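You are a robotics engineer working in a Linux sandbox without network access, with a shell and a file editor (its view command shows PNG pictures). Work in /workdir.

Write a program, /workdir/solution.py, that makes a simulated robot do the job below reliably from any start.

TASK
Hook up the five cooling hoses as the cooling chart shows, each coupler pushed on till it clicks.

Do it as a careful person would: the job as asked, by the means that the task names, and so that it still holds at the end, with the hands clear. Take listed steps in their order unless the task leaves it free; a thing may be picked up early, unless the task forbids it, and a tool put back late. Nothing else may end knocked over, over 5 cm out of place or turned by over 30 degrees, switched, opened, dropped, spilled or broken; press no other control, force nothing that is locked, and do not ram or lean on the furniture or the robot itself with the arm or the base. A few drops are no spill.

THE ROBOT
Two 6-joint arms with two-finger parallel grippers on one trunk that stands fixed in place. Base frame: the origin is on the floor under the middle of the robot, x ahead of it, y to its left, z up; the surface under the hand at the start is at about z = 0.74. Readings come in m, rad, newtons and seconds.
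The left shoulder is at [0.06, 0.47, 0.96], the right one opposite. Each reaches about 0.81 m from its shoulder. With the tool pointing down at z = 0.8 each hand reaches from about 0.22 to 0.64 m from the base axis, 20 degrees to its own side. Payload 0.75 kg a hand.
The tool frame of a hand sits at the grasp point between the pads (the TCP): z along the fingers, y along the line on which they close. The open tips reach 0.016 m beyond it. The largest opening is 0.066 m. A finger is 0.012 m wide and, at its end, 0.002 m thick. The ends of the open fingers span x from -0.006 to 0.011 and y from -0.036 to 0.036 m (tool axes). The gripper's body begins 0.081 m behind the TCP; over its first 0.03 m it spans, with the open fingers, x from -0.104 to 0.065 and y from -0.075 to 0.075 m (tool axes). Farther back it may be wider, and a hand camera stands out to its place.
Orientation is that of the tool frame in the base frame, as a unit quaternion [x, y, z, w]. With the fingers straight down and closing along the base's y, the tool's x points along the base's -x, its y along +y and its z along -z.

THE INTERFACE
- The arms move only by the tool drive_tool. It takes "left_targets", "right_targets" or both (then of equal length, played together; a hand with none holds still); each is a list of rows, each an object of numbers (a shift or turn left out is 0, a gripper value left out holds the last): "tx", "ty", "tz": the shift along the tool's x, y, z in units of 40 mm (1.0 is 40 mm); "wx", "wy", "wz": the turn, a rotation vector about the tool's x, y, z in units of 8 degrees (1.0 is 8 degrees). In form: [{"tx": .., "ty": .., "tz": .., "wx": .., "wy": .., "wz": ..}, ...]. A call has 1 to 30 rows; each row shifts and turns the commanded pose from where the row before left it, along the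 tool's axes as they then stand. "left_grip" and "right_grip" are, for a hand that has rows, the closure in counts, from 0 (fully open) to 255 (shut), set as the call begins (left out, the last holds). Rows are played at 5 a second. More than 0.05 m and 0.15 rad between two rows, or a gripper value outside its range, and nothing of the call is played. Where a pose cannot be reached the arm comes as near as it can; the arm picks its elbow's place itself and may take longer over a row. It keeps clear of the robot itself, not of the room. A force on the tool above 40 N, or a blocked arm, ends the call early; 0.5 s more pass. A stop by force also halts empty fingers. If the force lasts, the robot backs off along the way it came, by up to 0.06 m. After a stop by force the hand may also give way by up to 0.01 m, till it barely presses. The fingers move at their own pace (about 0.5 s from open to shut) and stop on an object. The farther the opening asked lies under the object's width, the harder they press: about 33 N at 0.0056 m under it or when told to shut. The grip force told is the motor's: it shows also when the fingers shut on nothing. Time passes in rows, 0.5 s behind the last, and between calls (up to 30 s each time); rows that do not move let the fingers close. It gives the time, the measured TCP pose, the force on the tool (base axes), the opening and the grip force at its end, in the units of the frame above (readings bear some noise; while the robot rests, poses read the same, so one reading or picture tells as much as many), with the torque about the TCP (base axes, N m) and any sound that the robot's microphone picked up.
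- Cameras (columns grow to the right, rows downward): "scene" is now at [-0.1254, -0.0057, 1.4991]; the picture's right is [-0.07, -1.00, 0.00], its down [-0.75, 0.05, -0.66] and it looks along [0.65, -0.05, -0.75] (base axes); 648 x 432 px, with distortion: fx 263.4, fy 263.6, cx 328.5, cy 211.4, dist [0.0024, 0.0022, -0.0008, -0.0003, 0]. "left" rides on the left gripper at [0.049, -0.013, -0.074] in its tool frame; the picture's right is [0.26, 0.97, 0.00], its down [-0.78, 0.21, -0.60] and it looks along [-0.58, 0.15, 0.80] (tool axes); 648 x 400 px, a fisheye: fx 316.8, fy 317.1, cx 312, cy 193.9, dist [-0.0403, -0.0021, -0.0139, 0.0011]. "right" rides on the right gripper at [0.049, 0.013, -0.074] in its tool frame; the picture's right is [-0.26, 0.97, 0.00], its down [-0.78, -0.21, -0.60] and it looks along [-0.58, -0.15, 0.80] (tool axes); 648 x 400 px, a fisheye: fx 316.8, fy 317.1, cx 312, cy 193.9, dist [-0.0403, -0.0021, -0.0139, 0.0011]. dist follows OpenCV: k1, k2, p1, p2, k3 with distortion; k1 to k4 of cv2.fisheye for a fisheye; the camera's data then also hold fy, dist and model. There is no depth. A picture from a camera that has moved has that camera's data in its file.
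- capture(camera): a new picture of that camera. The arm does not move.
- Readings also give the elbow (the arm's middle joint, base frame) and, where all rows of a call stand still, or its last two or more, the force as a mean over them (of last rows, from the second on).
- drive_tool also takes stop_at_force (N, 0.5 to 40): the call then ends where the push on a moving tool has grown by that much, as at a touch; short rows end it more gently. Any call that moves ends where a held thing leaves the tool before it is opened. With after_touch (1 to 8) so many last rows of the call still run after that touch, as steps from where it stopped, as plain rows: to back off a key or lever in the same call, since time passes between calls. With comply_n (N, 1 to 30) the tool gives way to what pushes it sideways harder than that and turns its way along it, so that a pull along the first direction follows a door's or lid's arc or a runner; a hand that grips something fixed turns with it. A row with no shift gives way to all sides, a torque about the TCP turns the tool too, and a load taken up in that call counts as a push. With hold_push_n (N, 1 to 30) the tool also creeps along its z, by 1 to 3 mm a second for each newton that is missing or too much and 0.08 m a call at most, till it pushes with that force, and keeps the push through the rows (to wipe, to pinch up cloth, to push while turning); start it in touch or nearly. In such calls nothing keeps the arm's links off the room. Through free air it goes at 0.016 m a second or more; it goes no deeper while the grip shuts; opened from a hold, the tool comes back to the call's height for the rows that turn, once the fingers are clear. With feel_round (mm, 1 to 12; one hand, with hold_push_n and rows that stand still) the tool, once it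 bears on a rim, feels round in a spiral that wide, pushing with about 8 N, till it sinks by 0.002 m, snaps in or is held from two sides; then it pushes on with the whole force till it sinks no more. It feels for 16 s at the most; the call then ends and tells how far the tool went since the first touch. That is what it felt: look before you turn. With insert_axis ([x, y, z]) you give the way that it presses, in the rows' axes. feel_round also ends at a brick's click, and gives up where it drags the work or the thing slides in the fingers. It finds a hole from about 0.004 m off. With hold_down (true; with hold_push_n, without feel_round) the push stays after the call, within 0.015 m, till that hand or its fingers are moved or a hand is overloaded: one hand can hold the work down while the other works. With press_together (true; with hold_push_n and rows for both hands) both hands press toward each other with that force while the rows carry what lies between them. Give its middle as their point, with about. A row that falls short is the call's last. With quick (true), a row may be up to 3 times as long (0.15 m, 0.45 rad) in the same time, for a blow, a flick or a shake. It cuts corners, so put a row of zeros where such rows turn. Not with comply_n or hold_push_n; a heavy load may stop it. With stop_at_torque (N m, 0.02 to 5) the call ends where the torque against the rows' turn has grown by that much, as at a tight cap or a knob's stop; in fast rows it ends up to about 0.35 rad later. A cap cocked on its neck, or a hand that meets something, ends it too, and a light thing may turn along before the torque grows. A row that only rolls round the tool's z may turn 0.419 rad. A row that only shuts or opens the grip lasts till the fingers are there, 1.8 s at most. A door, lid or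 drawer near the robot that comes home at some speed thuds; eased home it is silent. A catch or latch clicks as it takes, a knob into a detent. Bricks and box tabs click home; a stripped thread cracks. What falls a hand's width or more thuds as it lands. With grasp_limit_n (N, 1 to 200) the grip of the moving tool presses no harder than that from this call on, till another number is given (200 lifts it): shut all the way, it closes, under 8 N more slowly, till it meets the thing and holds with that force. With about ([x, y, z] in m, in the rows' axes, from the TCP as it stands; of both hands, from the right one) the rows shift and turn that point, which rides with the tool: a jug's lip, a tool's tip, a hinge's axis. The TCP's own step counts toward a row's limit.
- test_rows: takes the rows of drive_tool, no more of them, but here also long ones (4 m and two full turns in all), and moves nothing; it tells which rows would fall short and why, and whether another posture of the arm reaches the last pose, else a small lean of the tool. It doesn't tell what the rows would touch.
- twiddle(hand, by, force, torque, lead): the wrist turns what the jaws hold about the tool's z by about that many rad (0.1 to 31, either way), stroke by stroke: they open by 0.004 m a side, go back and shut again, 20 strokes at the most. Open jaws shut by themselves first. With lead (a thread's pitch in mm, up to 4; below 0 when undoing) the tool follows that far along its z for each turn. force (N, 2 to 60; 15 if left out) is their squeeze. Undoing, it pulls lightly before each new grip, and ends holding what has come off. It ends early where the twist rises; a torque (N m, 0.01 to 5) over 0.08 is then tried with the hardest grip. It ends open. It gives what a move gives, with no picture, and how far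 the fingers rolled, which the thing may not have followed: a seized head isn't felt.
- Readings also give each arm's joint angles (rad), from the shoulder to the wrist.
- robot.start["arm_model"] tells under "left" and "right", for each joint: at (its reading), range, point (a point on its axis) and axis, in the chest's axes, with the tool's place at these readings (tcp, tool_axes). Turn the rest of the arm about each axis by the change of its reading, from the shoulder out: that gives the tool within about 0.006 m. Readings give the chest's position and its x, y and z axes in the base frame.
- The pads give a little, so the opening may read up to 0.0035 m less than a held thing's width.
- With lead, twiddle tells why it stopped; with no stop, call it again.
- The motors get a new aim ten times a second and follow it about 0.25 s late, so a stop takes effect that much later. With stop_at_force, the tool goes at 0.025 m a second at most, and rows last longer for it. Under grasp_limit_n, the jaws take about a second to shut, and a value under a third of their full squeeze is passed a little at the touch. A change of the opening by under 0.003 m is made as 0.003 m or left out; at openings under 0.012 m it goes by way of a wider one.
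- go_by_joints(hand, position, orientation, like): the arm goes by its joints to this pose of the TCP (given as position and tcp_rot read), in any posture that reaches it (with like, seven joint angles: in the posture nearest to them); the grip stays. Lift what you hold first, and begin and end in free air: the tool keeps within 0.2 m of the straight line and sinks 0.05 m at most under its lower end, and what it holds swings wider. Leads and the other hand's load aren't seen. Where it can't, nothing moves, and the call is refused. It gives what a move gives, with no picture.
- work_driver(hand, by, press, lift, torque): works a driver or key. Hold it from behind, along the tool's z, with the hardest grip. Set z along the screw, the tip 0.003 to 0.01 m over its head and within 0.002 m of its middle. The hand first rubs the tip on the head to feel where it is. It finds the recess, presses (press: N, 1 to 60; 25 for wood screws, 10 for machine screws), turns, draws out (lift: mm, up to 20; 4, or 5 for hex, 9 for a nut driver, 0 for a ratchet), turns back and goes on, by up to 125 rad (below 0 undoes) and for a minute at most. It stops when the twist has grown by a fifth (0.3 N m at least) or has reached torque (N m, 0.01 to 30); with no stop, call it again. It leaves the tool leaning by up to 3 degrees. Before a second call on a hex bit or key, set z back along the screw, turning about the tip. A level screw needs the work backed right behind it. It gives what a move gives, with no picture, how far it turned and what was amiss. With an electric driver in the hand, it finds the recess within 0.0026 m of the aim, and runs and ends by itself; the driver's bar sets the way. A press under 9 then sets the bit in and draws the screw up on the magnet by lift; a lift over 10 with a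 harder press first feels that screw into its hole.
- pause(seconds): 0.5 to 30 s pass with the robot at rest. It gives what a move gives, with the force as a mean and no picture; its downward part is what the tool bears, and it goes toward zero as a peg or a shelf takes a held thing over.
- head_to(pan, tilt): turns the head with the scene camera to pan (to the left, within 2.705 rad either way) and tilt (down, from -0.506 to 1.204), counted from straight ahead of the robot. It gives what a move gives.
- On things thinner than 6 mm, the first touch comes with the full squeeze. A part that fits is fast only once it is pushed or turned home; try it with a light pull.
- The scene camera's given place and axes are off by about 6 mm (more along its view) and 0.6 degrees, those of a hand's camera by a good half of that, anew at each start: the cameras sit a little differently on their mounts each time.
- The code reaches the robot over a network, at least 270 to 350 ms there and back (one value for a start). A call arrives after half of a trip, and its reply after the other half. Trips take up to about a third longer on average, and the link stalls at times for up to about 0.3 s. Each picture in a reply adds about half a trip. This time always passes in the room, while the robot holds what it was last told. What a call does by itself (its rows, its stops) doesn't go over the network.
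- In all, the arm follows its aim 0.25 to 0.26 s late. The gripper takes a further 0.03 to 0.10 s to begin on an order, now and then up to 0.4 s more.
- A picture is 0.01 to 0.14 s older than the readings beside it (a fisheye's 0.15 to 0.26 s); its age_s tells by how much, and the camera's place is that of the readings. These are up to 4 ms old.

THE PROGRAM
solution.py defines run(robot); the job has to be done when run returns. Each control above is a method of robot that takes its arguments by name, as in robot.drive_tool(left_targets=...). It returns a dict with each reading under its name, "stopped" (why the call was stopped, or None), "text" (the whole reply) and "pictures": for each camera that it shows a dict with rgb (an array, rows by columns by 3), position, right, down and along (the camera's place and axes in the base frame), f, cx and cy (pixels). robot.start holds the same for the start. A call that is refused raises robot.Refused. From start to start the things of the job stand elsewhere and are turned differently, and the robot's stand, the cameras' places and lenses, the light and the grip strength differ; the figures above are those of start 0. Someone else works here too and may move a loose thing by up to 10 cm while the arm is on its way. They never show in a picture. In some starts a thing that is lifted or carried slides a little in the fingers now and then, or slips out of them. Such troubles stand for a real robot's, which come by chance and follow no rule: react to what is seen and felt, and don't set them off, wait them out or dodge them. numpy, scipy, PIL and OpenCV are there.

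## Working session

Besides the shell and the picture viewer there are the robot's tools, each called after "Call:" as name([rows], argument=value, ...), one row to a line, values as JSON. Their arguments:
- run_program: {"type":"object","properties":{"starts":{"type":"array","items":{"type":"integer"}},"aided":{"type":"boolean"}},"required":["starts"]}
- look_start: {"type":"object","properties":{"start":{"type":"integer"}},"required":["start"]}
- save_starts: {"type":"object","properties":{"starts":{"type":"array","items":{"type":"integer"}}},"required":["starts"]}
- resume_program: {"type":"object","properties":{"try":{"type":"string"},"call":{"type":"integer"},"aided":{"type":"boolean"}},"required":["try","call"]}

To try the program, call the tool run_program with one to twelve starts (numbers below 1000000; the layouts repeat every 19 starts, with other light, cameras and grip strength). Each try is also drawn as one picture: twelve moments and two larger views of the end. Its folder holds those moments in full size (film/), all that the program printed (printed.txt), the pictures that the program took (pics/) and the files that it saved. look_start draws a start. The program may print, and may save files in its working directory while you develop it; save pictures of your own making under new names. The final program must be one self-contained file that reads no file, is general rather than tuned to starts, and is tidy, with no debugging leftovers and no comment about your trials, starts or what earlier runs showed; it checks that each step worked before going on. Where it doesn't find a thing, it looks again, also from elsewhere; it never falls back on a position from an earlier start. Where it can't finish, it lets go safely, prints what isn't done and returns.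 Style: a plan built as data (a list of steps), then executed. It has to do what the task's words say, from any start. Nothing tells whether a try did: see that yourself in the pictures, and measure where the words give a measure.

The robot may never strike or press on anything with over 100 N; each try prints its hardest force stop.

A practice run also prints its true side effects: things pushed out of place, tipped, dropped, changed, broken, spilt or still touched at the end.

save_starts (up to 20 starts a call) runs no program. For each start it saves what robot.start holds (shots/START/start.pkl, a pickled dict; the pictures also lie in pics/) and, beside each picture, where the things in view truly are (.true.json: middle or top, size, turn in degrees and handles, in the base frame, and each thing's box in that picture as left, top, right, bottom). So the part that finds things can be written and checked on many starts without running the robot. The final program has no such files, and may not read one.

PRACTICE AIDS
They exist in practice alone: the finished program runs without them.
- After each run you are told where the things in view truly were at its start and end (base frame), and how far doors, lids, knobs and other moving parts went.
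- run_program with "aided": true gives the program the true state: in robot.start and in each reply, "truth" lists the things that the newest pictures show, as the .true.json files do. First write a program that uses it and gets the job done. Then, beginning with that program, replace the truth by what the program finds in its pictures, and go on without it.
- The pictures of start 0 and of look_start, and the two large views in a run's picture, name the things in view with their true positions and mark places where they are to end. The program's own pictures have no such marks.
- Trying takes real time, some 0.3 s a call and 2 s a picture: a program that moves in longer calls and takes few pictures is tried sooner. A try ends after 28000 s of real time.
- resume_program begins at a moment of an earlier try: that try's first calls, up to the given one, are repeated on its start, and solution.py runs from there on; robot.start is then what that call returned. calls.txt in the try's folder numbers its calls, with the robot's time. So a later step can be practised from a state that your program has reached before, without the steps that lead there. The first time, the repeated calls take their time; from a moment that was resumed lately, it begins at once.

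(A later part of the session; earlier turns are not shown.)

Call:
run_program(starts=[0,1,2,3,5,6,7,8,10,12,13,16], aided=true)

```text
start 0: the program ran to its end; ended at 860 s after 451 calls; force stops 2, the hardest at 40 N; side effects: none; picture: runs/023_start0/film.png
truly, at the start (base frame, m): blue hose middle [0.302, 0.373, 0.746]; blue hose coupler middle [0.389, 0.465, 0.75], turned -69.0 degrees; blue hose coupler middle [0.428, 0.364, 0.75], turned -69.0 degrees; blue hose middle [0.334, 0.041, 0.746]; blue hose coupler middle [0.395, 0.153, 0.75], turned -58.0 degrees; blue hose coupler middle [0.47, 0.043, 0.75], turned -66.0 degrees; black hose middle [0.383, -0.28, 0.746]; black hose coupler middle [0.453, -0.175, 0.75], turned -59.0 degrees; black hose coupler middle [0.509, -0.268, 0.75], turned -59.0 degrees; red hose middle [0.313, 0.184, 0.746]; red hose coupler middle [0.37, 0.297, 0.75], turned -53.0 degrees; red hose coupler middle [0.437, 0.212, 0.75], turned -54.0 degrees; red hose middle [0.296, -0.068, 0.751]; red hose coupler middle [0.367, 0.015, 0.751], turned 158.0 degrees; red hose coupler middle [0.393, -0.049, 0.75], turned 83.0 degrees
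truly, at the end (base frame, m): blue hose middle [0.425, 0.25, 0.777]; blue hose coupler middle [0.526, 0.375, 0.785], turned -89.0 degrees; blue hose coupler middle [0.525, 0.125, 0.786], turned -91.0 degrees; blue hose middle [0.413, 0.274, 0.767]; blue hose coupler middle [0.525, 0.325, 0.785], turned -89.0 degrees; blue hose coupler middle [0.525, 0.225, 0.786], turned -90.0 degrees; black hose middle [0.415, 0.101, 0.766]; black hose coupler middle [0.525, 0.175, 0.785], turned -90.0 degrees; black hose coupler middle [0.525, 0.026, 0.785], turned -92.0 degrees; red hose middle [0.425, -0.051, 0.778]; red hose coupler middle [0.526, 0.075, 0.786], turned -89.0 degrees; red hose coupler middle [0.526, -0.175, 0.785], turned -90.0 degrees; red hose middle [0.414, -0.074, 0.768]; red hose coupler middle [0.526, -0.125, 0.785], turned 91.0 degrees; red hose coupler middle [0.526, -0.025, 0.785], turned 90.0 degrees
taken 123456ABCD

start 1: the program ran to its end; ended at 926 s after 485 calls; force stops 1, the hardest at 40 N; side effects: none; picture: runs/023_start1/film.png
truly, at the start (base frame, m): blue hose middle [0.298, 0.319, 0.746]; blue hose coupler middle [0.393, 0.402, 0.75], turned -74.0 degrees; blue hose coupler middle [0.422, 0.298, 0.75], turned -74.0 degrees; blue hose middle [0.32, 0.047, 0.749]; blue hose coupler middle [0.435, 0.029, 0.75], turned -121.0 degrees; blue hose coupler middle [0.418, -0.015, 0.75], turned -99.0 degrees; black hose middle [0.343, -0.357, 0.746]; black hose coupler middle [0.461, -0.309, 0.75], turned -93.0 degrees; black hose coupler middle [0.454, -0.417, 0.75], turned -93.0 degrees; red hose middle [0.291, 0.137, 0.748]; red hose coupler middle [0.396, 0.215, 0.75], turned -73.0 degrees; red hose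 coupler middle [0.404, 0.121, 0.752], turned -68.0 degrees; red hose middle [0.295, -0.203, 0.746]; red hose coupler middle [0.392, -0.122, 0.75], turned -75.0 degrees; red hose coupler middle [0.419, -0.226, 0.75], turned -75.0 degrees
truly, at the end (base frame, m): blue hose middle [0.375, 0.149, 0.773]; blue hose coupler middle [0.475, 0.274, 0.785], turned -88.0 degrees; blue hose coupler middle [0.475, 0.025, 0.785], turned -91.0 degrees; blue hose middle [0.361, 0.177, 0.777]; blue hose coupler middle [0.475, 0.225, 0.786], turned -91.0 degrees; blue hose coupler middle [0.476, 0.125, 0.786], turned -91.0 degrees; black hose middle [0.365, -0.002, 0.765]; black hose coupler middle [0.475, 0.074, 0.785], turned -88.0 degrees; black hose coupler middle [0.475, -0.075, 0.785], turned -90.0 degrees; red hose middle [0.375, -0.152, 0.777]; red hose coupler middle [0.476, -0.025, 0.786], turned -89.0 degrees; red hose coupler middle [0.475, -0.275, 0.786], turned -91.0 degrees; red hose middle [0.363, -0.175, 0.767]; red hose coupler middle [0.475, -0.125, 0.786], turned -90.0 degrees; red hose coupler middle [0.475, -0.225, 0.786], turned -89.0 degrees
the fingers didn't close on the ferrule
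the fingers didn't close on the ferrule
the fingers didn't close on the ferrule
taken 123456ABCD

start 2: the program ran to its end; ended at 1724 s after 1038 calls; force stops 23, the hardest at 40 N; side effects: none; picture: runs/023_start2/film.png
truly, at the start (base frame, m): blue hose middle [0.323, 0.318, 0.746]; blue hose coupler middle [0.449, 0.319, 0.75], turned -115.0 degrees; blue hose coupler middle [0.404, 0.221, 0.75], turned -115.0 degrees; blue hose middle [0.327, -0.02, 0.749]; blue hose coupler middle [0.446, -0.014, 0.75], turned -113.0 degrees; blue hose coupler middle [0.427, -0.09, 0.75], turned -102.0 degrees; black hose middle [0.337, -0.364, 0.746]; black hose coupler middle [0.458, -0.33, 0.75], turned -99.0 degrees; black hose coupler middle [0.44, -0.436, 0.75], turned -99.0 degrees; red hose middle [0.358, -0.006, 0.746]; red hose coupler middle [0.466, 0.058, 0.75], turned -84.0 degrees; red hose coupler middle [0.477, -0.049, 0.75], turned -84.0 degrees; red hose middle [0.378, -0.179, 0.746]; red hose coupler middle [0.504, -0.173, 0.75], turned -113.0 degrees; red hose coupler middle [0.463, -0.272, 0.75], turned -113.0 degrees
truly, at the end (base frame, m): blue hose middle [0.425, 0.099, 0.768]; blue hose coupler middle [0.524, 0.224, 0.785], turned -87.0 degrees; blue hose coupler middle [0.526, -0.025, 0.785], turned -90.0 degrees; blue hose middle [0.412, 0.126, 0.773]; blue hose coupler middle [0.525, 0.175, 0.786], turned -90.0 degrees; blue hose coupler middle [0.526, 0.075, 0.786], turned -91.0 degrees; black hose middle [0.416, -0.051, 0.763]; black hose coupler middle [0.525, 0.025, 0.784], turned -91.0 degrees; black hose coupler middle [0.525, -0.125, 0.785], turned -90.0 degrees; red hose middle [0.413,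 -0.225, 0.766]; red hose coupler middle [0.525, -0.175, 0.786], turned -90.0 degrees; red hose coupler middle [0.525, -0.275, 0.785], turned -90.0 degrees; red hose middle [0.425, -0.201, 0.777]; red hose coupler middle [0.525, -0.076, 0.785], turned -88.0 degrees; red hose coupler middle [0.525, -0.325, 0.786], turned -90.0 degrees
the coupler doesn't go onto port 3
the left hand was held up
the left hand was held up
the left hand was held up
taken 123456ABCD

start 3: the program ran to its end; ended at 827 s after 440 calls; force stops 1, the hardest at 40 N; side effects: none; picture: runs/023_start3/film.png
truly, at the start (base frame, m): blue hose middle [0.273, 0.392, 0.746]; blue hose coupler middle [0.398, 0.378, 0.75], turned -122.0 degrees; blue hose coupler middle [0.341, 0.286, 0.75], turned -122.0 degrees; blue hose middle [0.329, -0.01, 0.746]; blue hose coupler middle [0.422, 0.06, 0.75], turned -85.0 degrees; blue hose coupler middle [0.461, -0.051, 0.75], turned -88.0 degrees; black hose middle [0.329, -0.363, 0.746]; black hose coupler middle [0.448, -0.32, 0.75], turned -95.0 degrees; black hose coupler middle [0.438, -0.427, 0.75], turned -95.0 degrees; red hose middle [0.259, 0.203, 0.746]; red hose coupler middle [0.385, 0.211, 0.75], turned -112.0 degrees; red hose coupler middle [0.345, 0.111, 0.75], turned -112.0 degrees; red hose middle [0.322, -0.013, 0.752]; red hose coupler middle [0.454, 0.002, 0.75], turned -107.0 degrees; red hose coupler middle [0.407, -0.1, 0.75], turned -107.0 degrees
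truly, at the end (base frame, m): blue hose middle [0.376, 0.149, 0.77]; blue hose coupler middle [0.475, 0.275, 0.785], turned -89.0 degrees; blue hose coupler middle [0.476, 0.025, 0.786], turned -91.0 degrees; blue hose middle [0.362, 0.177, 0.773]; blue hose coupler middle [0.475, 0.225, 0.786], turned -90.0 degrees; blue hose coupler middle [0.475, 0.125, 0.786], turned -92.0 degrees; black hose middle [0.366, 0.0, 0.764]; black hose coupler middle [0.476, 0.075, 0.785], turned -90.0 degrees; black hose coupler middle [0.476, -0.075, 0.785], turned -90.0 degrees; red hose middle [0.375, -0.151, 0.777]; red hose coupler middle [0.475, -0.025, 0.786], turned -89.0 degrees; red hose coupler middle [0.476, -0.275, 0.785], turned -90.0 degrees; red hose middle [0.364, -0.175, 0.765]; red hose coupler middle [0.476, -0.125, 0.785], turned -90.0 degrees; red hose coupler middle [0.476, -0.225, 0.785], turned -90.0 degrees
taken 123456ABCD

start 5: the program ran to its end; ended at 1081 s after 585 calls; force stops 5, the hardest at 40 N; side effects: none; picture: runs/023_start5/film.png
truly, at the start (base frame, m): blue hose middle [0.411, 0.326, 0.746]; blue hose coupler middle [0.537, 0.307, 0.75], turned -124.0 degrees; blue hose coupler middle [0.477, 0.217, 0.75], turned -124.0 degrees; blue hose middle [0.37, -0.109, 0.746]; blue hose coupler middle [0.497, -0.093, 0.75], turned -109.0 degrees; blue hose coupler middle [0.461, -0.195, 0.75], turned -107.0 degrees; black hose middle [0.283, -0.32, 0.746]; black hose coupler middle [0.408, -0.303, 0.75], turned -107.0 degrees; black hose coupler middle [0.376, -0.406, 0.75], turned -107.0 degrees; red hose middle [0.313, 0.094, 0.746]; red hose coupler middle [0.423, 0.157, 0.75], turned -86.0 degrees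; red hose coupler middle [0.431, 0.049, 0.75], turned -86.0 degrees; red hose middle [0.322, -0.174, 0.749]; red hose coupler middle [0.445, -0.143, 0.75], turned -101.0 degrees; red hose coupler middle [0.423, -0.249, 0.75], turned -102.0 degrees
truly, at the end (base frame, m): blue hose middle [0.424, 0.099, 0.775]; blue hose coupler middle [0.525, 0.224, 0.785], turned -86.0 degrees; blue hose coupler middle [0.526, -0.025, 0.786], turned -91.0 degrees; blue hose middle [0.413, 0.124, 0.766]; blue hose coupler middle [0.526, 0.175, 0.785], turned -90.0 degrees; blue hose coupler middle [0.525, 0.075, 0.786], turned -90.0 degrees; black hose middle [0.415, -0.049, 0.763]; black hose coupler middle [0.526, 0.025, 0.784], turned -88.0 degrees; black hose coupler middle [0.526, -0.125, 0.785], turned -91.0 degrees; red hose middle [0.425, -0.2, 0.775]; red hose coupler middle [0.526, -0.075, 0.786], turned -90.0 degrees; red hose coupler middle [0.525, -0.325, 0.785], turned -90.0 degrees; red hose middle [0.413, -0.225, 0.765]; red hose coupler middle [0.525, -0.175, 0.785], turned -90.0 degrees; red hose coupler middle [0.526, -0.275, 0.785], turned -90.0 degrees
the left hand was held up
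the left hand was held up
the left hand was held up
taken 123456ABCD

start 6: the program ran to its end; ended at 770 s after 422 calls; force stops 0; side effects: none; picture: runs/023_start6/film.png
truly, at the start (base frame, m): blue hose middle [0.263, 0.192, 0.749]; blue hose coupler middle [0.375, 0.248, 0.75], turned -86.0 degrees; blue hose coupler middle [0.38, 0.154, 0.751], turned -84.0 degrees; blue hose middle [0.357, -0.083, 0.75]; blue hose coupler middle [0.447, 0.001, 0.75], turned -75.0 degrees; blue hose coupler middle [0.486, -0.1, 0.75], turned -74.0 degrees; black hose middle [0.365, -0.391, 0.746]; black hose coupler middle [0.458, -0.305, 0.75], turned -72.0 degrees; black hose coupler middle [0.491, -0.408, 0.75], turned -72.0 degrees; red hose middle [0.359, 0.175, 0.746]; red hose coupler middle [0.482, 0.205, 0.75], turned -102.0 degrees; red hose coupler middle [0.459, 0.099, 0.75], turned -100.0 degrees; red hose middle [0.368, -0.093, 0.746]; red hose coupler middle [0.494, -0.046, 0.75], turned -91.0 degrees; red hose coupler middle [0.468, -0.16, 0.75], turned -93.0 degrees
truly, at the end (base frame, m): blue hose middle [0.425, 0.1, 0.772]; blue hose coupler middle [0.525, 0.225, 0.785], turned -89.0 degrees; blue hose coupler middle [0.526, -0.024, 0.786], turned -91.0 degrees; blue hose middle [0.411, 0.126, 0.775]; blue hose coupler middle [0.525, 0.175, 0.786], turned -90.0 degrees; blue hose coupler middle [0.525, 0.075, 0.786], turned -90.0 degrees; black hose middle [0.416, -0.051, 0.765]; black hose coupler middle [0.526, 0.025, 0.785], turned -90.0 degrees; black hose coupler middle [0.525, -0.125, 0.785], turned -90.0 degrees; red hose middle [0.425, -0.2, 0.778]; red hose coupler middle [0.525, -0.075, 0.786],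 turned -89.0 degrees; red hose coupler middle [0.526, -0.325, 0.785], turned -90.0 degrees; red hose middle [0.413, -0.225, 0.768]; red hose coupler middle [0.525, -0.175, 0.786], turned -90.0 degrees; red hose coupler middle [0.525, -0.275, 0.786], turned -90.0 degrees
taken 123456ABCD

start 7: the program ran to its end; ended at 859 s after 465 calls; force stops 3, the hardest at 40 N; side effects: none; picture: runs/023_start7/film.png
truly, at the start (base frame, m): blue hose middle [0.433, 0.334, 0.746]; blue hose coupler middle [0.559, 0.329, 0.75], turned -117.0 degrees; blue hose coupler middle [0.509, 0.233, 0.75], turned -117.0 degrees; blue hose middle [0.396, -0.18, 0.746]; blue hose coupler middle [0.513, -0.133, 0.75], turned -94.0 degrees; blue hose coupler middle [0.507, -0.241, 0.75], turned -94.0 degrees; black hose middle [0.328, -0.327, 0.746]; black hose coupler middle [0.433, -0.257, 0.75], turned -82.0 degrees; black hose coupler middle [0.449, -0.364, 0.75], turned -82.0 degrees; red hose middle [0.375, 0.0, 0.746]; red hose coupler middle [0.449, 0.102, 0.75], turned -61.0 degrees; red hose coupler middle [0.501, 0.007, 0.75], turned -61.0 degrees; red hose middle [0.286, -0.141, 0.749]; red hose coupler middle [0.398, -0.106, 0.75], turned -102.0 degrees; red hose coupler middle [0.4, -0.2, 0.751], turned -95.0 degrees
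truly, at the end (base frame, m): blue hose middle [0.412, 0.077, 0.773]; blue hose coupler middle [0.526, 0.125, 0.786], turned -90.0 degrees; blue hose coupler middle [0.525, 0.025, 0.786], turned -91.0 degrees; blue hose middle [0.427, 0.049, 0.767]; blue hose coupler middle [0.525, 0.175, 0.785], turned -88.0 degrees; blue hose coupler middle [0.525, -0.075, 0.785], turned -91.0 degrees; black hose middle [0.415, -0.099, 0.767]; black hose coupler middle [0.526, -0.025, 0.785], turned -90.0 degrees; black hose coupler middle [0.526, -0.175, 0.785], turned -89.0 degrees; red hose middle [0.412, -0.278, 0.775]; red hose coupler middle [0.525, -0.225, 0.786], turned -88.0 degrees; red hose coupler middle [0.525, -0.325, 0.786], turned -90.0 degrees; red hose middle [0.425, -0.249, 0.771]; red hose coupler middle [0.525, -0.125, 0.786], turned -89.0 degrees; red hose coupler middle [0.525, -0.375, 0.785], turned -91.0 degrees
the coupler slipped or caught on something
taken 123456ABCD

start 8: the program ran to its end; ended at 1190 s after 648 calls; force stops 11, the hardest at 40 N; side effects: none; picture: runs/023_start8/film.png
truly, at the start (base frame, m): blue hose middle [0.4, 0.4, 0.746]; blue hose coupler middle [0.515, 0.453, 0.75], turned -91.0 degrees; blue hose coupler middle [0.514, 0.345, 0.75], turned -91.0 degrees; blue hose middle [0.398, 0.052, 0.746]; blue hose coupler middle [0.51, 0.112, 0.75], turned -87.0 degrees; blue hose coupler middle [0.515, 0.004, 0.75], turned -87.0 degrees; black hose middle [0.38, -0.164, 0.746]; black hose coupler middle [0.498, -0.112, 0.75], turned -90.0 degrees; black hose coupler middle [0.491, -0.219, 0.75], turned -91.0 degrees; red hose middle [0.377, 0.232, 0.746]; red hose coupler middle [0.49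, 0.288, 0.75], turned -89.0 degrees; red hose coupler middle [0.492, 0.18, 0.75], turned -89.0 degrees; red hose middle [0.372, -0.151, 0.749]; red hose coupler middle [0.453, -0.061, 0.75], turned -69.0 degrees; red hose coupler middle [0.503, -0.155, 0.75], turned -70.0 degrees
truly, at the end (base frame, m): blue hose middle [0.425, 0.199, 0.771]; blue hose coupler middle [0.525, 0.325, 0.785], turned -88.0 degrees; blue hose coupler middle [0.525, 0.076, 0.785], turned -91.0 degrees; blue hose middle [0.412, 0.226, 0.774]; blue hose coupler middle [0.525, 0.275, 0.786], turned -90.0 degrees; blue hose coupler middle [0.526, 0.175, 0.786], turned -91.0 degrees; black hose middle [0.416, 0.05, 0.765]; black hose coupler middle [0.526, 0.125, 0.785], turned -90.0 degrees; black hose coupler middle [0.526, -0.024, 0.785], turned -91.0 degrees; red hose middle [0.425, -0.099, 0.772]; red hose coupler middle [0.525, 0.024, 0.785], turned -88.0 degrees; red hose coupler middle [0.525, -0.224, 0.785], turned -92.0 degrees; red hose middle [0.412, -0.128, 0.776]; red hose coupler middle [0.526, -0.075, 0.786], turned -89.0 degrees; red hose coupler middle [0.525, -0.175, 0.785], turned -89.0 degrees
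taken 123456ABCD

start 10: the program ran to its end; ended at 2332 s after 1195 calls; force stops 4, the hardest at 40 N; side effects: none; picture: runs/023_start10/film.png
truly, at the start (base frame, m): blue hose middle [0.347, 0.234, 0.746]; blue hose coupler middle [0.452, 0.305, 0.75], turned -81.0 degrees; blue hose coupler middle [0.468, 0.198, 0.75], turned -81.0 degrees; blue hose middle [0.399, 0.043, 0.746]; blue hose coupler middle [0.514, 0.096, 0.75], turned -91.0 degrees; blue hose coupler middle [0.512, -0.012, 0.75], turned -91.0 degrees; black hose middle [0.442, -0.319, 0.746]; black hose coupler middle [0.565, -0.289, 0.75], turned -102.0 degrees; black hose coupler middle [0.544, -0.395, 0.75], turned -102.0 degrees; red hose middle [0.273, 0.095, 0.749]; red hose coupler middle [0.369, 0.166, 0.75], turned -83.0 degrees; red hose coupler middle [0.401, 0.069, 0.751], turned -80.0 degrees; red hose middle [0.377, -0.124, 0.746]; red hose coupler middle [0.494, -0.075, 0.75], turned -92.0 degrees; red hose coupler middle [0.489, -0.183, 0.75], turned -92.0 degrees
truly, at the end (base frame, m): blue hose middle [0.426, 0.199, 0.77]; blue hose coupler middle [0.525, 0.324, 0.785], turned -88.0 degrees; blue hose coupler middle [0.525, 0.075, 0.785], turned -91.0 degrees; blue hose middle [0.412, 0.227, 0.774]; blue hose coupler middle [0.526, 0.275, 0.785], turned -90.0 degrees; blue hose coupler middle [0.525, 0.175, 0.786], turned -91.0 degrees; black hose middle [0.416, 0.05, 0.764]; black hose coupler middle [0.526, 0.125, 0.785], turned -90.0 degrees; black hose coupler middle [0.526, -0.025, 0.785], turned -91.0 degrees; red hose middle [0.291, -0.322, 0.746]; red hose coupler middle [0.42, -0.302, 0.75], turned -101.0 degrees; red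 hose coupler middle [0.385, -0.396, 0.75], turned -102.0 degrees; red hose middle [0.364, -0.186, 0.756]; red hose coupler middle [0.363, -0.031, 0.75], turned -31.0 degrees; red hose coupler middle [0.525, -0.225, 0.785], turned -91.0 degrees
the coupler has moved
the coupler doesn't go onto port 4
gave up: too many moves went wrong
taken 1235ABD

start 12: the program ran to its end; ended at 1076 s after 609 calls; force stops 6, the hardest at 40 N; side effects: none; picture: runs/023_start12/film.png
truly, at the start (base frame, m): blue hose middle [0.445, 0.33, 0.746]; blue hose coupler middle [0.57, 0.31, 0.75], turned -124.0 degrees; blue hose coupler middle [0.509, 0.221, 0.75], turned -124.0 degrees; blue hose middle [0.374, -0.103, 0.75]; blue hose coupler middle [0.495, -0.1, 0.75], turned -109.0 degrees; blue hose coupler middle [0.459, -0.202, 0.75], turned -109.0 degrees; black hose middle [0.268, -0.361, 0.746]; black hose coupler middle [0.384, -0.312, 0.75], turned -92.0 degrees; black hose coupler middle [0.38, -0.42, 0.75], turned -92.0 degrees; red hose middle [0.382, 0.024, 0.746]; red hose coupler middle [0.501, 0.065, 0.75], turned -96.0 degrees; red hose coupler middle [0.489, -0.042, 0.75], turned -96.0 degrees; red hose middle [0.255, -0.081, 0.745]; red hose coupler middle [0.38, -0.063, 0.75], turned -107.0 degrees; red hose coupler middle [0.348, -0.166, 0.75], turned -107.0 degrees
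truly, at the end (base frame, m): blue hose middle [0.426, 0.1, 0.77]; blue hose coupler middle [0.526, 0.225, 0.785], turned -89.0 degrees; blue hose coupler middle [0.525, -0.024, 0.786], turned -92.0 degrees; blue hose middle [0.413, 0.137, 0.776]; blue hose coupler middle [0.525, 0.175, 0.786], turned -90.0 degrees; blue hose coupler middle [0.525, 0.075, 0.786], turned -91.0 degrees; black hose middle [0.414, -0.048, 0.771]; black hose coupler middle [0.525, 0.025, 0.785], turned -90.0 degrees; black hose coupler middle [0.526, -0.125, 0.785], turned -90.0 degrees; red hose middle [0.425, -0.199, 0.776]; red hose coupler middle [0.526, -0.075, 0.786], turned -90.0 degrees; red hose coupler middle [0.525, -0.325, 0.785], turned -92.0 degrees; red hose middle [0.413, -0.223, 0.766]; red hose coupler middle [0.525, -0.175, 0.785], turned -90.0 degrees; red hose coupler middle [0.525, -0.275, 0.786], turned -90.0 degrees
the coupler slipped or caught on something
the coupler slipped or caught on something
taken 123456ABCD

start 13: the program ran to its end; ended at 1466 s after 879 calls; force stops 15, the hardest at 40 N; side effects: none; picture: runs/023_start13/film.png
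truly, at the start (base frame, m): blue hose middle [0.292, 0.438, 0.746]; blue hose coupler middle [0.418, 0.451, 0.75], turned -110.0 degrees; blue hose coupler middle [0.381, 0.349, 0.75], turned -110.0 degrees; blue hose middle [0.311, 0.11, 0.746]; blue hose coupler middle [0.431, 0.149, 0.75], turned -97.0 degrees; blue hose coupler middle [0.417, 0.042, 0.75], turned -97.0 degrees; black hose middle [0.389, -0.214, 0.751]; black hose coupler middle [0.508, -0.234, 0.751], turned -123.0 degrees; black hose coupler middle [0.474, -0.296, 0.75], turned -109.0 degrees; red hose middle [0.27, 0.181, 0.749]; red hose coupler middle [0.39, 0.2, 0.75], turned -106.0 degrees; red hose coupler middle [0.372, 0.109, 0.75], turned -101.0 degrees; red hose middle [0.382, -0.147, 0.746]; red hose coupler middle [0.457, -0.044, 0.75], turned -62.0 degrees; red hose coupler middle [0.507, -0.14, 0.75], turned -62.0 degrees
truly, at the end (base frame, m): blue hose middle [0.425, 0.251, 0.777]; blue hose coupler middle [0.526, 0.375, 0.785], turned -90.0 degrees; blue hose coupler middle [0.525, 0.125, 0.786], turned -91.0 degrees; blue hose middle [0.413, 0.275, 0.767]; blue hose coupler middle [0.525, 0.325, 0.786], turned -90.0 degrees; blue hose coupler middle [0.525, 0.225, 0.785], turned -90.0 degrees; black hose middle [0.416, 0.104, 0.763]; black hose coupler middle [0.525, 0.175, 0.785], turned -90.0 degrees; black hose coupler middle [0.525, 0.026, 0.784], turned -91.0 degrees; red hose middle [0.425, -0.046, 0.767]; red hose coupler middle [0.524, 0.075, 0.785], turned -90.0 degrees; red hose coupler middle [0.525, -0.173, 0.785], turned -95.0 degrees; red hose middle [0.412, -0.077, 0.771]; red hose coupler middle [0.525, -0.025, 0.786], turned -88.0 degrees; red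 hose coupler middle [0.525, -0.125, 0.785], turned -90.0 degrees
the right hand was held up
the right hand was held up
the right hand was held up
the right hand was held up
the right hand was held up
the coupler doesn't go onto port 6
taken 123456ABCD

start 16: the program ran to its end; ended at 870 s after 458 calls; force stops 1, the hardest at 40 N; side effects: none; picture: runs/023_start16/film.png
truly, at the start (base frame, m): blue hose middle [0.391, 0.296, 0.749]; blue hose coupler middle [0.499, 0.353, 0.75], turned -90.0 degrees; blue hose coupler middle [0.512, 0.256, 0.75], turned -85.0 degrees; blue hose middle [0.336, 0.205, 0.751]; blue hose coupler middle [0.426, 0.325, 0.753], turned -58.0 degrees; blue hose coupler middle [0.458, 0.14, 0.75], turned -88.0 degrees; black hose middle [0.315, -0.098, 0.746]; black hose coupler middle [0.438, -0.053, 0.75], turned -99.0 degrees; black hose coupler middle [0.421, -0.159, 0.75], turned -99.0 degrees; red hose middle [0.305, 0.241, 0.749]; red hose coupler middle [0.413, 0.297, 0.75], turned -89.0 degrees; red hose coupler middle [0.424, 0.193, 0.75], turned -90.0 degrees; red hose middle [0.256, 0.052, 0.745]; red hose coupler middle [0.381, 0.071, 0.75], turned -106.0 degrees; red hose coupler middle [0.35, -0.032, 0.75], turned -107.0 degrees
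truly, at the end (base frame, m): blue hose middle [0.426, 0.249, 0.771]; blue hose coupler middle [0.526, 0.375, 0.785], turned -89.0 degrees; blue hose coupler middle [0.526, 0.125, 0.785], turned -91.0 degrees; blue hose middle [0.412, 0.278, 0.774]; blue hose coupler middle [0.525, 0.325, 0.786], turned -91.0 degrees; blue hose coupler middle [0.526, 0.225, 0.785], turned -91.0 degrees; black hose middle [0.416, 0.094, 0.764]; black hose coupler middle [0.526, 0.175, 0.785], turned -91.0 degrees; black hose coupler middle [0.526, 0.025, 0.785], turned -91.0 degrees; red hose middle [0.425, -0.05, 0.772]; red hose coupler middle [0.525, 0.075, 0.785], turned -89.0 degrees; red hose coupler middle [0.525, -0.175, 0.785], turned -91.0 degrees; red hose middle [0.412, -0.079, 0.776]; red hose coupler middle [0.525, -0.026, 0.786], turned -88.0 degrees; red hose coupler middle [0.525, -0.125, 0.786], turned -89.0 degrees
the coupler slipped or caught on something
taken 123456ABCD
```

```bash
cd /workdir && cp -r src src_v3 && grep -E "survey|MOVE|TROUBLE|STOPPED|pushed|end," runs/023_start10/dbg.txt | cut -c1-260 | head -90
```

```text
[21 36s p6] survey b[(462,315,7),(480,207,7)] b[(518,-3,0),(524,105,0)] r[(380,175,0),(410,77,7)] r[(498,-173,0),(504,-65,0)] k[(550,-387,-14),(572,-281,-14)]
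[21 36s p6] MOVE 0 31.9 left pick:(524,105,0),10 lift: let_down:(397,390,-18) put_down:(438,495,0)
[41 91s p9] survey b[(388,399,-14),(438,495,-14)] b[(462,315,7),(480,207,7)] r[(400,159,75),(498,129,82)] r[(498,-173,0),(504,-65,0)] k[(550,-387,-14),(572,-281,-14)]
[41 91s p9] MOVE 1 30.7 right pick:(550,-387,-14),20 lift: let_down:(395,0,17) put_down:(435,-105,0)
[61 146s p12] survey b[(388,399,-14),(438,495,-14)] b[(462,315,7),(480,207,7)] r[(400,159,75),(498,129,82)] r[(498,-173,0),(504,-65,0)] k[(434,-107,14),(358,-29,14)]
[61 146s p12] MOVE 2 22.9 right pick:(400,159,75),40 lift: let_down:(393,-390,-18) put_down:(434,-285,0)
[82 207s p15] survey b[(388,399,-14),(436,495,-22)] b[(462,315,7),(480,207,7)] r[(392,-387,-14),(428,-293,-14)] r[(498,-173,0),(504,-65,0)] k[(434,-107,14),(356,-33,14)]
[82 207s p15] MOVE 3 14.4 left pick:(356,-33,14),20 lift: let_down:(425,-5,-24) plug:2
[114 277s p19] STOPPED stopped in row 3 (left hand): the force on the tool passed its limit at 40 N (the readings are from after the stop); the commanded pose is now the measured one
[120 285s p19] pushed True
[124 291s p20] survey b[(388,399,-14),(438,495,-14)] b[(462,315,7),(480,207,7)] r[(392,-387,-14),(428,-293,-14)] r[(498,-173,0),(504,-65,0)] k['2',(420,-5,-37)]
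[124 291s p20] MOVE 3 2.8 left pick:(420,-5,-37),20 plug:5
[150 336s p24] STOPPED stopped in row 3 (left hand): the force on the tool passed its limit at 40 N (the readings are from after the stop); the commanded pose is now the measured one
[154 342s p24] pushed True
[158 348s p25] survey k['2','5'] b[(388,399,-14),(438,495,-14)] b[(462,315,7),(480,207,7)] r[(392,-387,-14),(428,-293,-14)] r[(498,-173,0),(504,-65,0)]
[158 348s p25] MOVE 3 6.8 left pick:(480,207,7),20 lift: let_down:(451,205,20) plug:3
[196 420s p29] pushed True
[200 426s p30] survey k['2','5'] b['3',(446,187,22)] b[(388,399,-14),(436,495,-22)] r[(392,-387,-14),(428,-293,-14)] r[(498,-173,0),(504,-65,0)]
[200 426s p30] MOVE 3 0.1 left pick:(446,187,22),20 plug:A
[229 475s p34] pushed True
[233 480s p35] survey b['A','3'] k['2','5'] b[(388,399,-14),(436,495,-22)] r[(392,-387,-14),(428,-293,-14)] r[(498,-173,0),(504,-65,0)]
[233 480s p35] MOVE 3 7.4 left pick:(436,495,-22),20 lift: let_down:(451,205,-14) plug:B
[267 546s p39] pushed True
[271 552s p40] survey b['A','3'] k['2','5'] b['B',(434,183,-22)] r[(392,-387,-14),(428,-293,-14)] r[(498,-173,0),(504,-65,0)]
[271 552s p40] MOVE 3 0.2 left pick:(434,183,-22),20 plug:1
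[301 600s p44] pushed True
[305 605s p45] survey b['A','3'] b['B','1'] k['2','5'] r[(392,-387,-14),(428,-293,-14)] r[(498,-173,0),(504,-65,0)]
[305 605s p45] MOVE 3 5.0 right pick:(498,-173,0),20 lift: let_down:(425,-95,20) plug:D
[339 669s p49] pushed True
[343 674s p50] survey b['A','3'] b['B','1'] k['2','5'] r['D',(412,-103,37)] r[(392,-387,-14),(428,-291,-14)]
[343 674s p50] MOVE 3 4.7 right pick:(412,-103,37),20 put_down:(380,-40,-23)
[358 705s p53] survey b['A','3'] b['B','1'] k['2','5'] r['D',(498,-217,14)] r[(392,-387,-14),(428,-293,-14)]
[358 705s p53] MOVE 4 10.7 right pick:(498,-217,14),20 put_down:(380,-40,-23)
[362 716s p55] TROUBLE in pick the coupler has moved
[367 725s p56] survey b['A','3'] b['B','1'] k['2','5'] r['D',(520,-215,-52)] r[(392,-387,-14),(428,-293,-14)]
[367 725s p56] MOVE 4 10.7 right pick:(520,-215,-52),25 put_down:(380,-40,-23)
[382 755s p59] survey b['A','3'] b['B','1'] k['2','5'] r['D',(378,-13,59)] r[(392,-387,-14),(428,-293,-14)]
[382 755s p59] MOVE 5 4.6 right pick:(378,-13,59),20 put_down:(380,-40,-23)
[397 787s p62] survey b['A','3'] b['B','1'] k['2','5'] r['D',(484,-111,7)] r[(392,-387,-14),(428,-293,-14)]
[397 787s p62] MOVE 6 4.6 right pick:(484,-111,7),20 put_down:(380,-40,-23)
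[412 815s p65] survey b['A','3'] b['B','1'] k['2','5'] r['D',(370,3,67)] r[(392,-387,-14),(428,-293,-14)]
[412 815s p65] MOVE 7 4.8 right pick:(370,3,67),20 put_down:(380,-65,-23)
[427 849s p68] survey b['A','3'] b['B','1'] k['2','5'] r['D',(374,-47,52)] r[(392,-387,-14),(428,-293,-14)]
[427 849s p68] MOVE 8 4.9 right pick:(374,-47,52),20 plug:4
[456 899s p72] STOPPED stopped in row 2 (right hand): the force on the tool passed its limit at 40 N (the readings are from after the stop); the commanded pose is now the measured one
[463 908s p72] STOPPED stopped in row 3 (right hand): the force on the tool passed its limit at 40 N (the readings are from after the stop); the commanded pose is now the measured one
[468 917s p72] pushed False
[483 937s p73] pushed False
[498 958s p74] pushed False
[513 978s p75] pushed False
[528 998s p76] pushed False
[543 1019s p77] pushed False
[543 1019s p77] TROUBLE in plug the coupler doesn't go onto port 4
[550 1031s p78] survey b['A','3'] b['B','1'] k['2','5'] r['D',(468,37,37)] r[(392,-387,-14),(428,-293,-14)]
[550 1031s p78] MOVE 8 5.0 right pick:(468,37,37),30 put_down:(380,-65,-23)
[565 1064s p81] survey b['A','3'] b['B','1'] k['2','5'] r['D',(484,-77,14)] r[(392,-387,-14),(428,-293,-14)]
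[565 1064s p81] MOVE 9 4.8 right pick:(484,-77,14),20 put_down:(380,-65,-23)
[580 1094s p84] survey b['A','3'] b['B','1'] k['2','5'] r['D',(378,-41,52)] r[(392,-387,-14),(428,-293,-14)]
[580 1094s p84] MOVE 10 4.8 right pick:(378,-41,52),20 put_down:(380,-65,-23)
[595 1126s p87] survey b['A','3'] b['B','1'] k['2','5'] r['D',(366,-45,59)] r[(392,-387,-14),(428,-293,-14)]
[595 1126s p87] MOVE 11 4.8 right pick:(366,-45,59),20 put_down:(380,-65,-23)
[610 1158s p90] survey b['A','3'] b['B','1'] k['2','5'] r['D',(490,-115,0)] r[(392,-387,-14),(428,-293,-14)]
[610 1158s p90] MOVE 12 4.8 right pick:(490,-115,0),20 put_down:(380,-65,-23)
[625 1187s p93] survey b['A','3'] b['B','1'] k['2','5'] r['D',(368,-45,59)] r[(392,-387,-14),(428,-293,-14)]
[625 1187s p93] MOVE 13 4.8 right pick:(368,-45,59),20 put_down:(380,-65,-23)
[640 1219s p96] survey b['A','3'] b['B','1'] k['2','5'] r['D',(508,-173,-22)] r[(392,-387,-14),(428,-293,-14)]
[640 1219s p96] MOVE 14 4.8 right pick:(508,-173,-22),20 put_down:(380,-40,-23)
[655 1248s p99] survey b['A','3'] b['B','1'] k['2','5'] r['D',(504,-177,-22)] r[(392,-387,-14),(428,-293,-14)]
[655 1248s p99] MOVE 15 5.1 right pick:(504,-177,-22),20 put_down:(380,-40,-23)
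[670 1276s p102] survey b['A','3'] b['B','1'] k['2','5'] r['D',(496,-147,-14)] r[(392,-387,-14),(428,-293,-14)]
[670 1276s p102] MOVE 16 4.8 right pick:(496,-147,-14),20 put_down:(380,-40,-23)
[685 1305s p105] survey b['A','3'] b['B','1'] k['2','5'] r['D',(506,-165,-22)] r[(392,-387,-14),(428,-293,-14)]
[685 1305s p105] MOVE 17 4.8 right pick:(506,-165,-22),20 put_down:(380,-65,-23)
[700 1333s p108] survey b['A','3'] b['B','1'] k['2','5'] r['D',(374,-45,52)] r[(392,-387,-14),(428,-293,-14)]
[700 1333s p108] MOVE 18 4.8 right pick:(374,-45,52),20 put_down:(380,-65,-23)
[715 1364s p111] survey b['A','3'] b['B','1'] k['2','5'] r['D',(380,-41,52)] r[(392,-387,-14),(428,-293,-14)]
[715 1364s p111] MOVE 19 4.8 right pick:(380,-41,52),20 put_down:(380,-65,-23)
[730 1395s p114] survey b['A','3'] b['B','1'] k['2','5'] r['D',(374,-45,52)] r[(392,-387,-14),(428,-293,-14)]
[730 1395s p114] MOVE 20 4.8 right pick:(374,-45,52),20 put_down:(380,-65,-23)
[745 1426s p117] survey b['A','3'] b['B','1'] k['2','5'] r['D',(366,-45,59)] r[(392,-387,-14),(428,-293,-14)]
[745 1426s p117] MOVE 21 4.8 right pick:(366,-45,59),20 put_down:(380,-65,-23)
[760 1458s p120] survey b['A','3'] b['B','1'] k['2','5'] r['D',(366,-39,59)] r[(392,-387,-14),(428,-293,-14)]
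[760 1458s p120] MOVE 22 4.8 right pick:(366,-39,59),20 put_down:(380,-65,-23)
[775 1489s p123] survey b['A','3'] b['B','1'] k['2','5'] r['D',(374,-35,52)] r[(392,-387,-14),(428,-293,-14)]
[775 1489s p123] MOVE 23 4.8 right pick:(374,-35,52),20 put_down:(380,-65,-23)
[790 1520s p126] survey b['A','3'] b['B','1'] k['2','5'] r['D',(378,-39,52)] r[(392,-387,-14),(428,-293,-14)]
[790 1520s p126] MOVE 24 4.8 right pick:(378,-39,52),20 put_down:(380,-65,-23)
[805 1551s p129] survey b['A','3'] b['B','1'] k['2','5'] r['D',(372,-41,52)] r[(392,-387,-14),(428,-293,-14)]
[805 1551s p129] MOVE 25 4.8 right pick:(372,-41,52),20 put_down:(380,-65,-23)
[820 1582s p132] survey b['A','3'] b['B','1'] k['2','5'] r['D',(370,-45,52)] r[(392,-387,-14),(428,-293,-14)]
```

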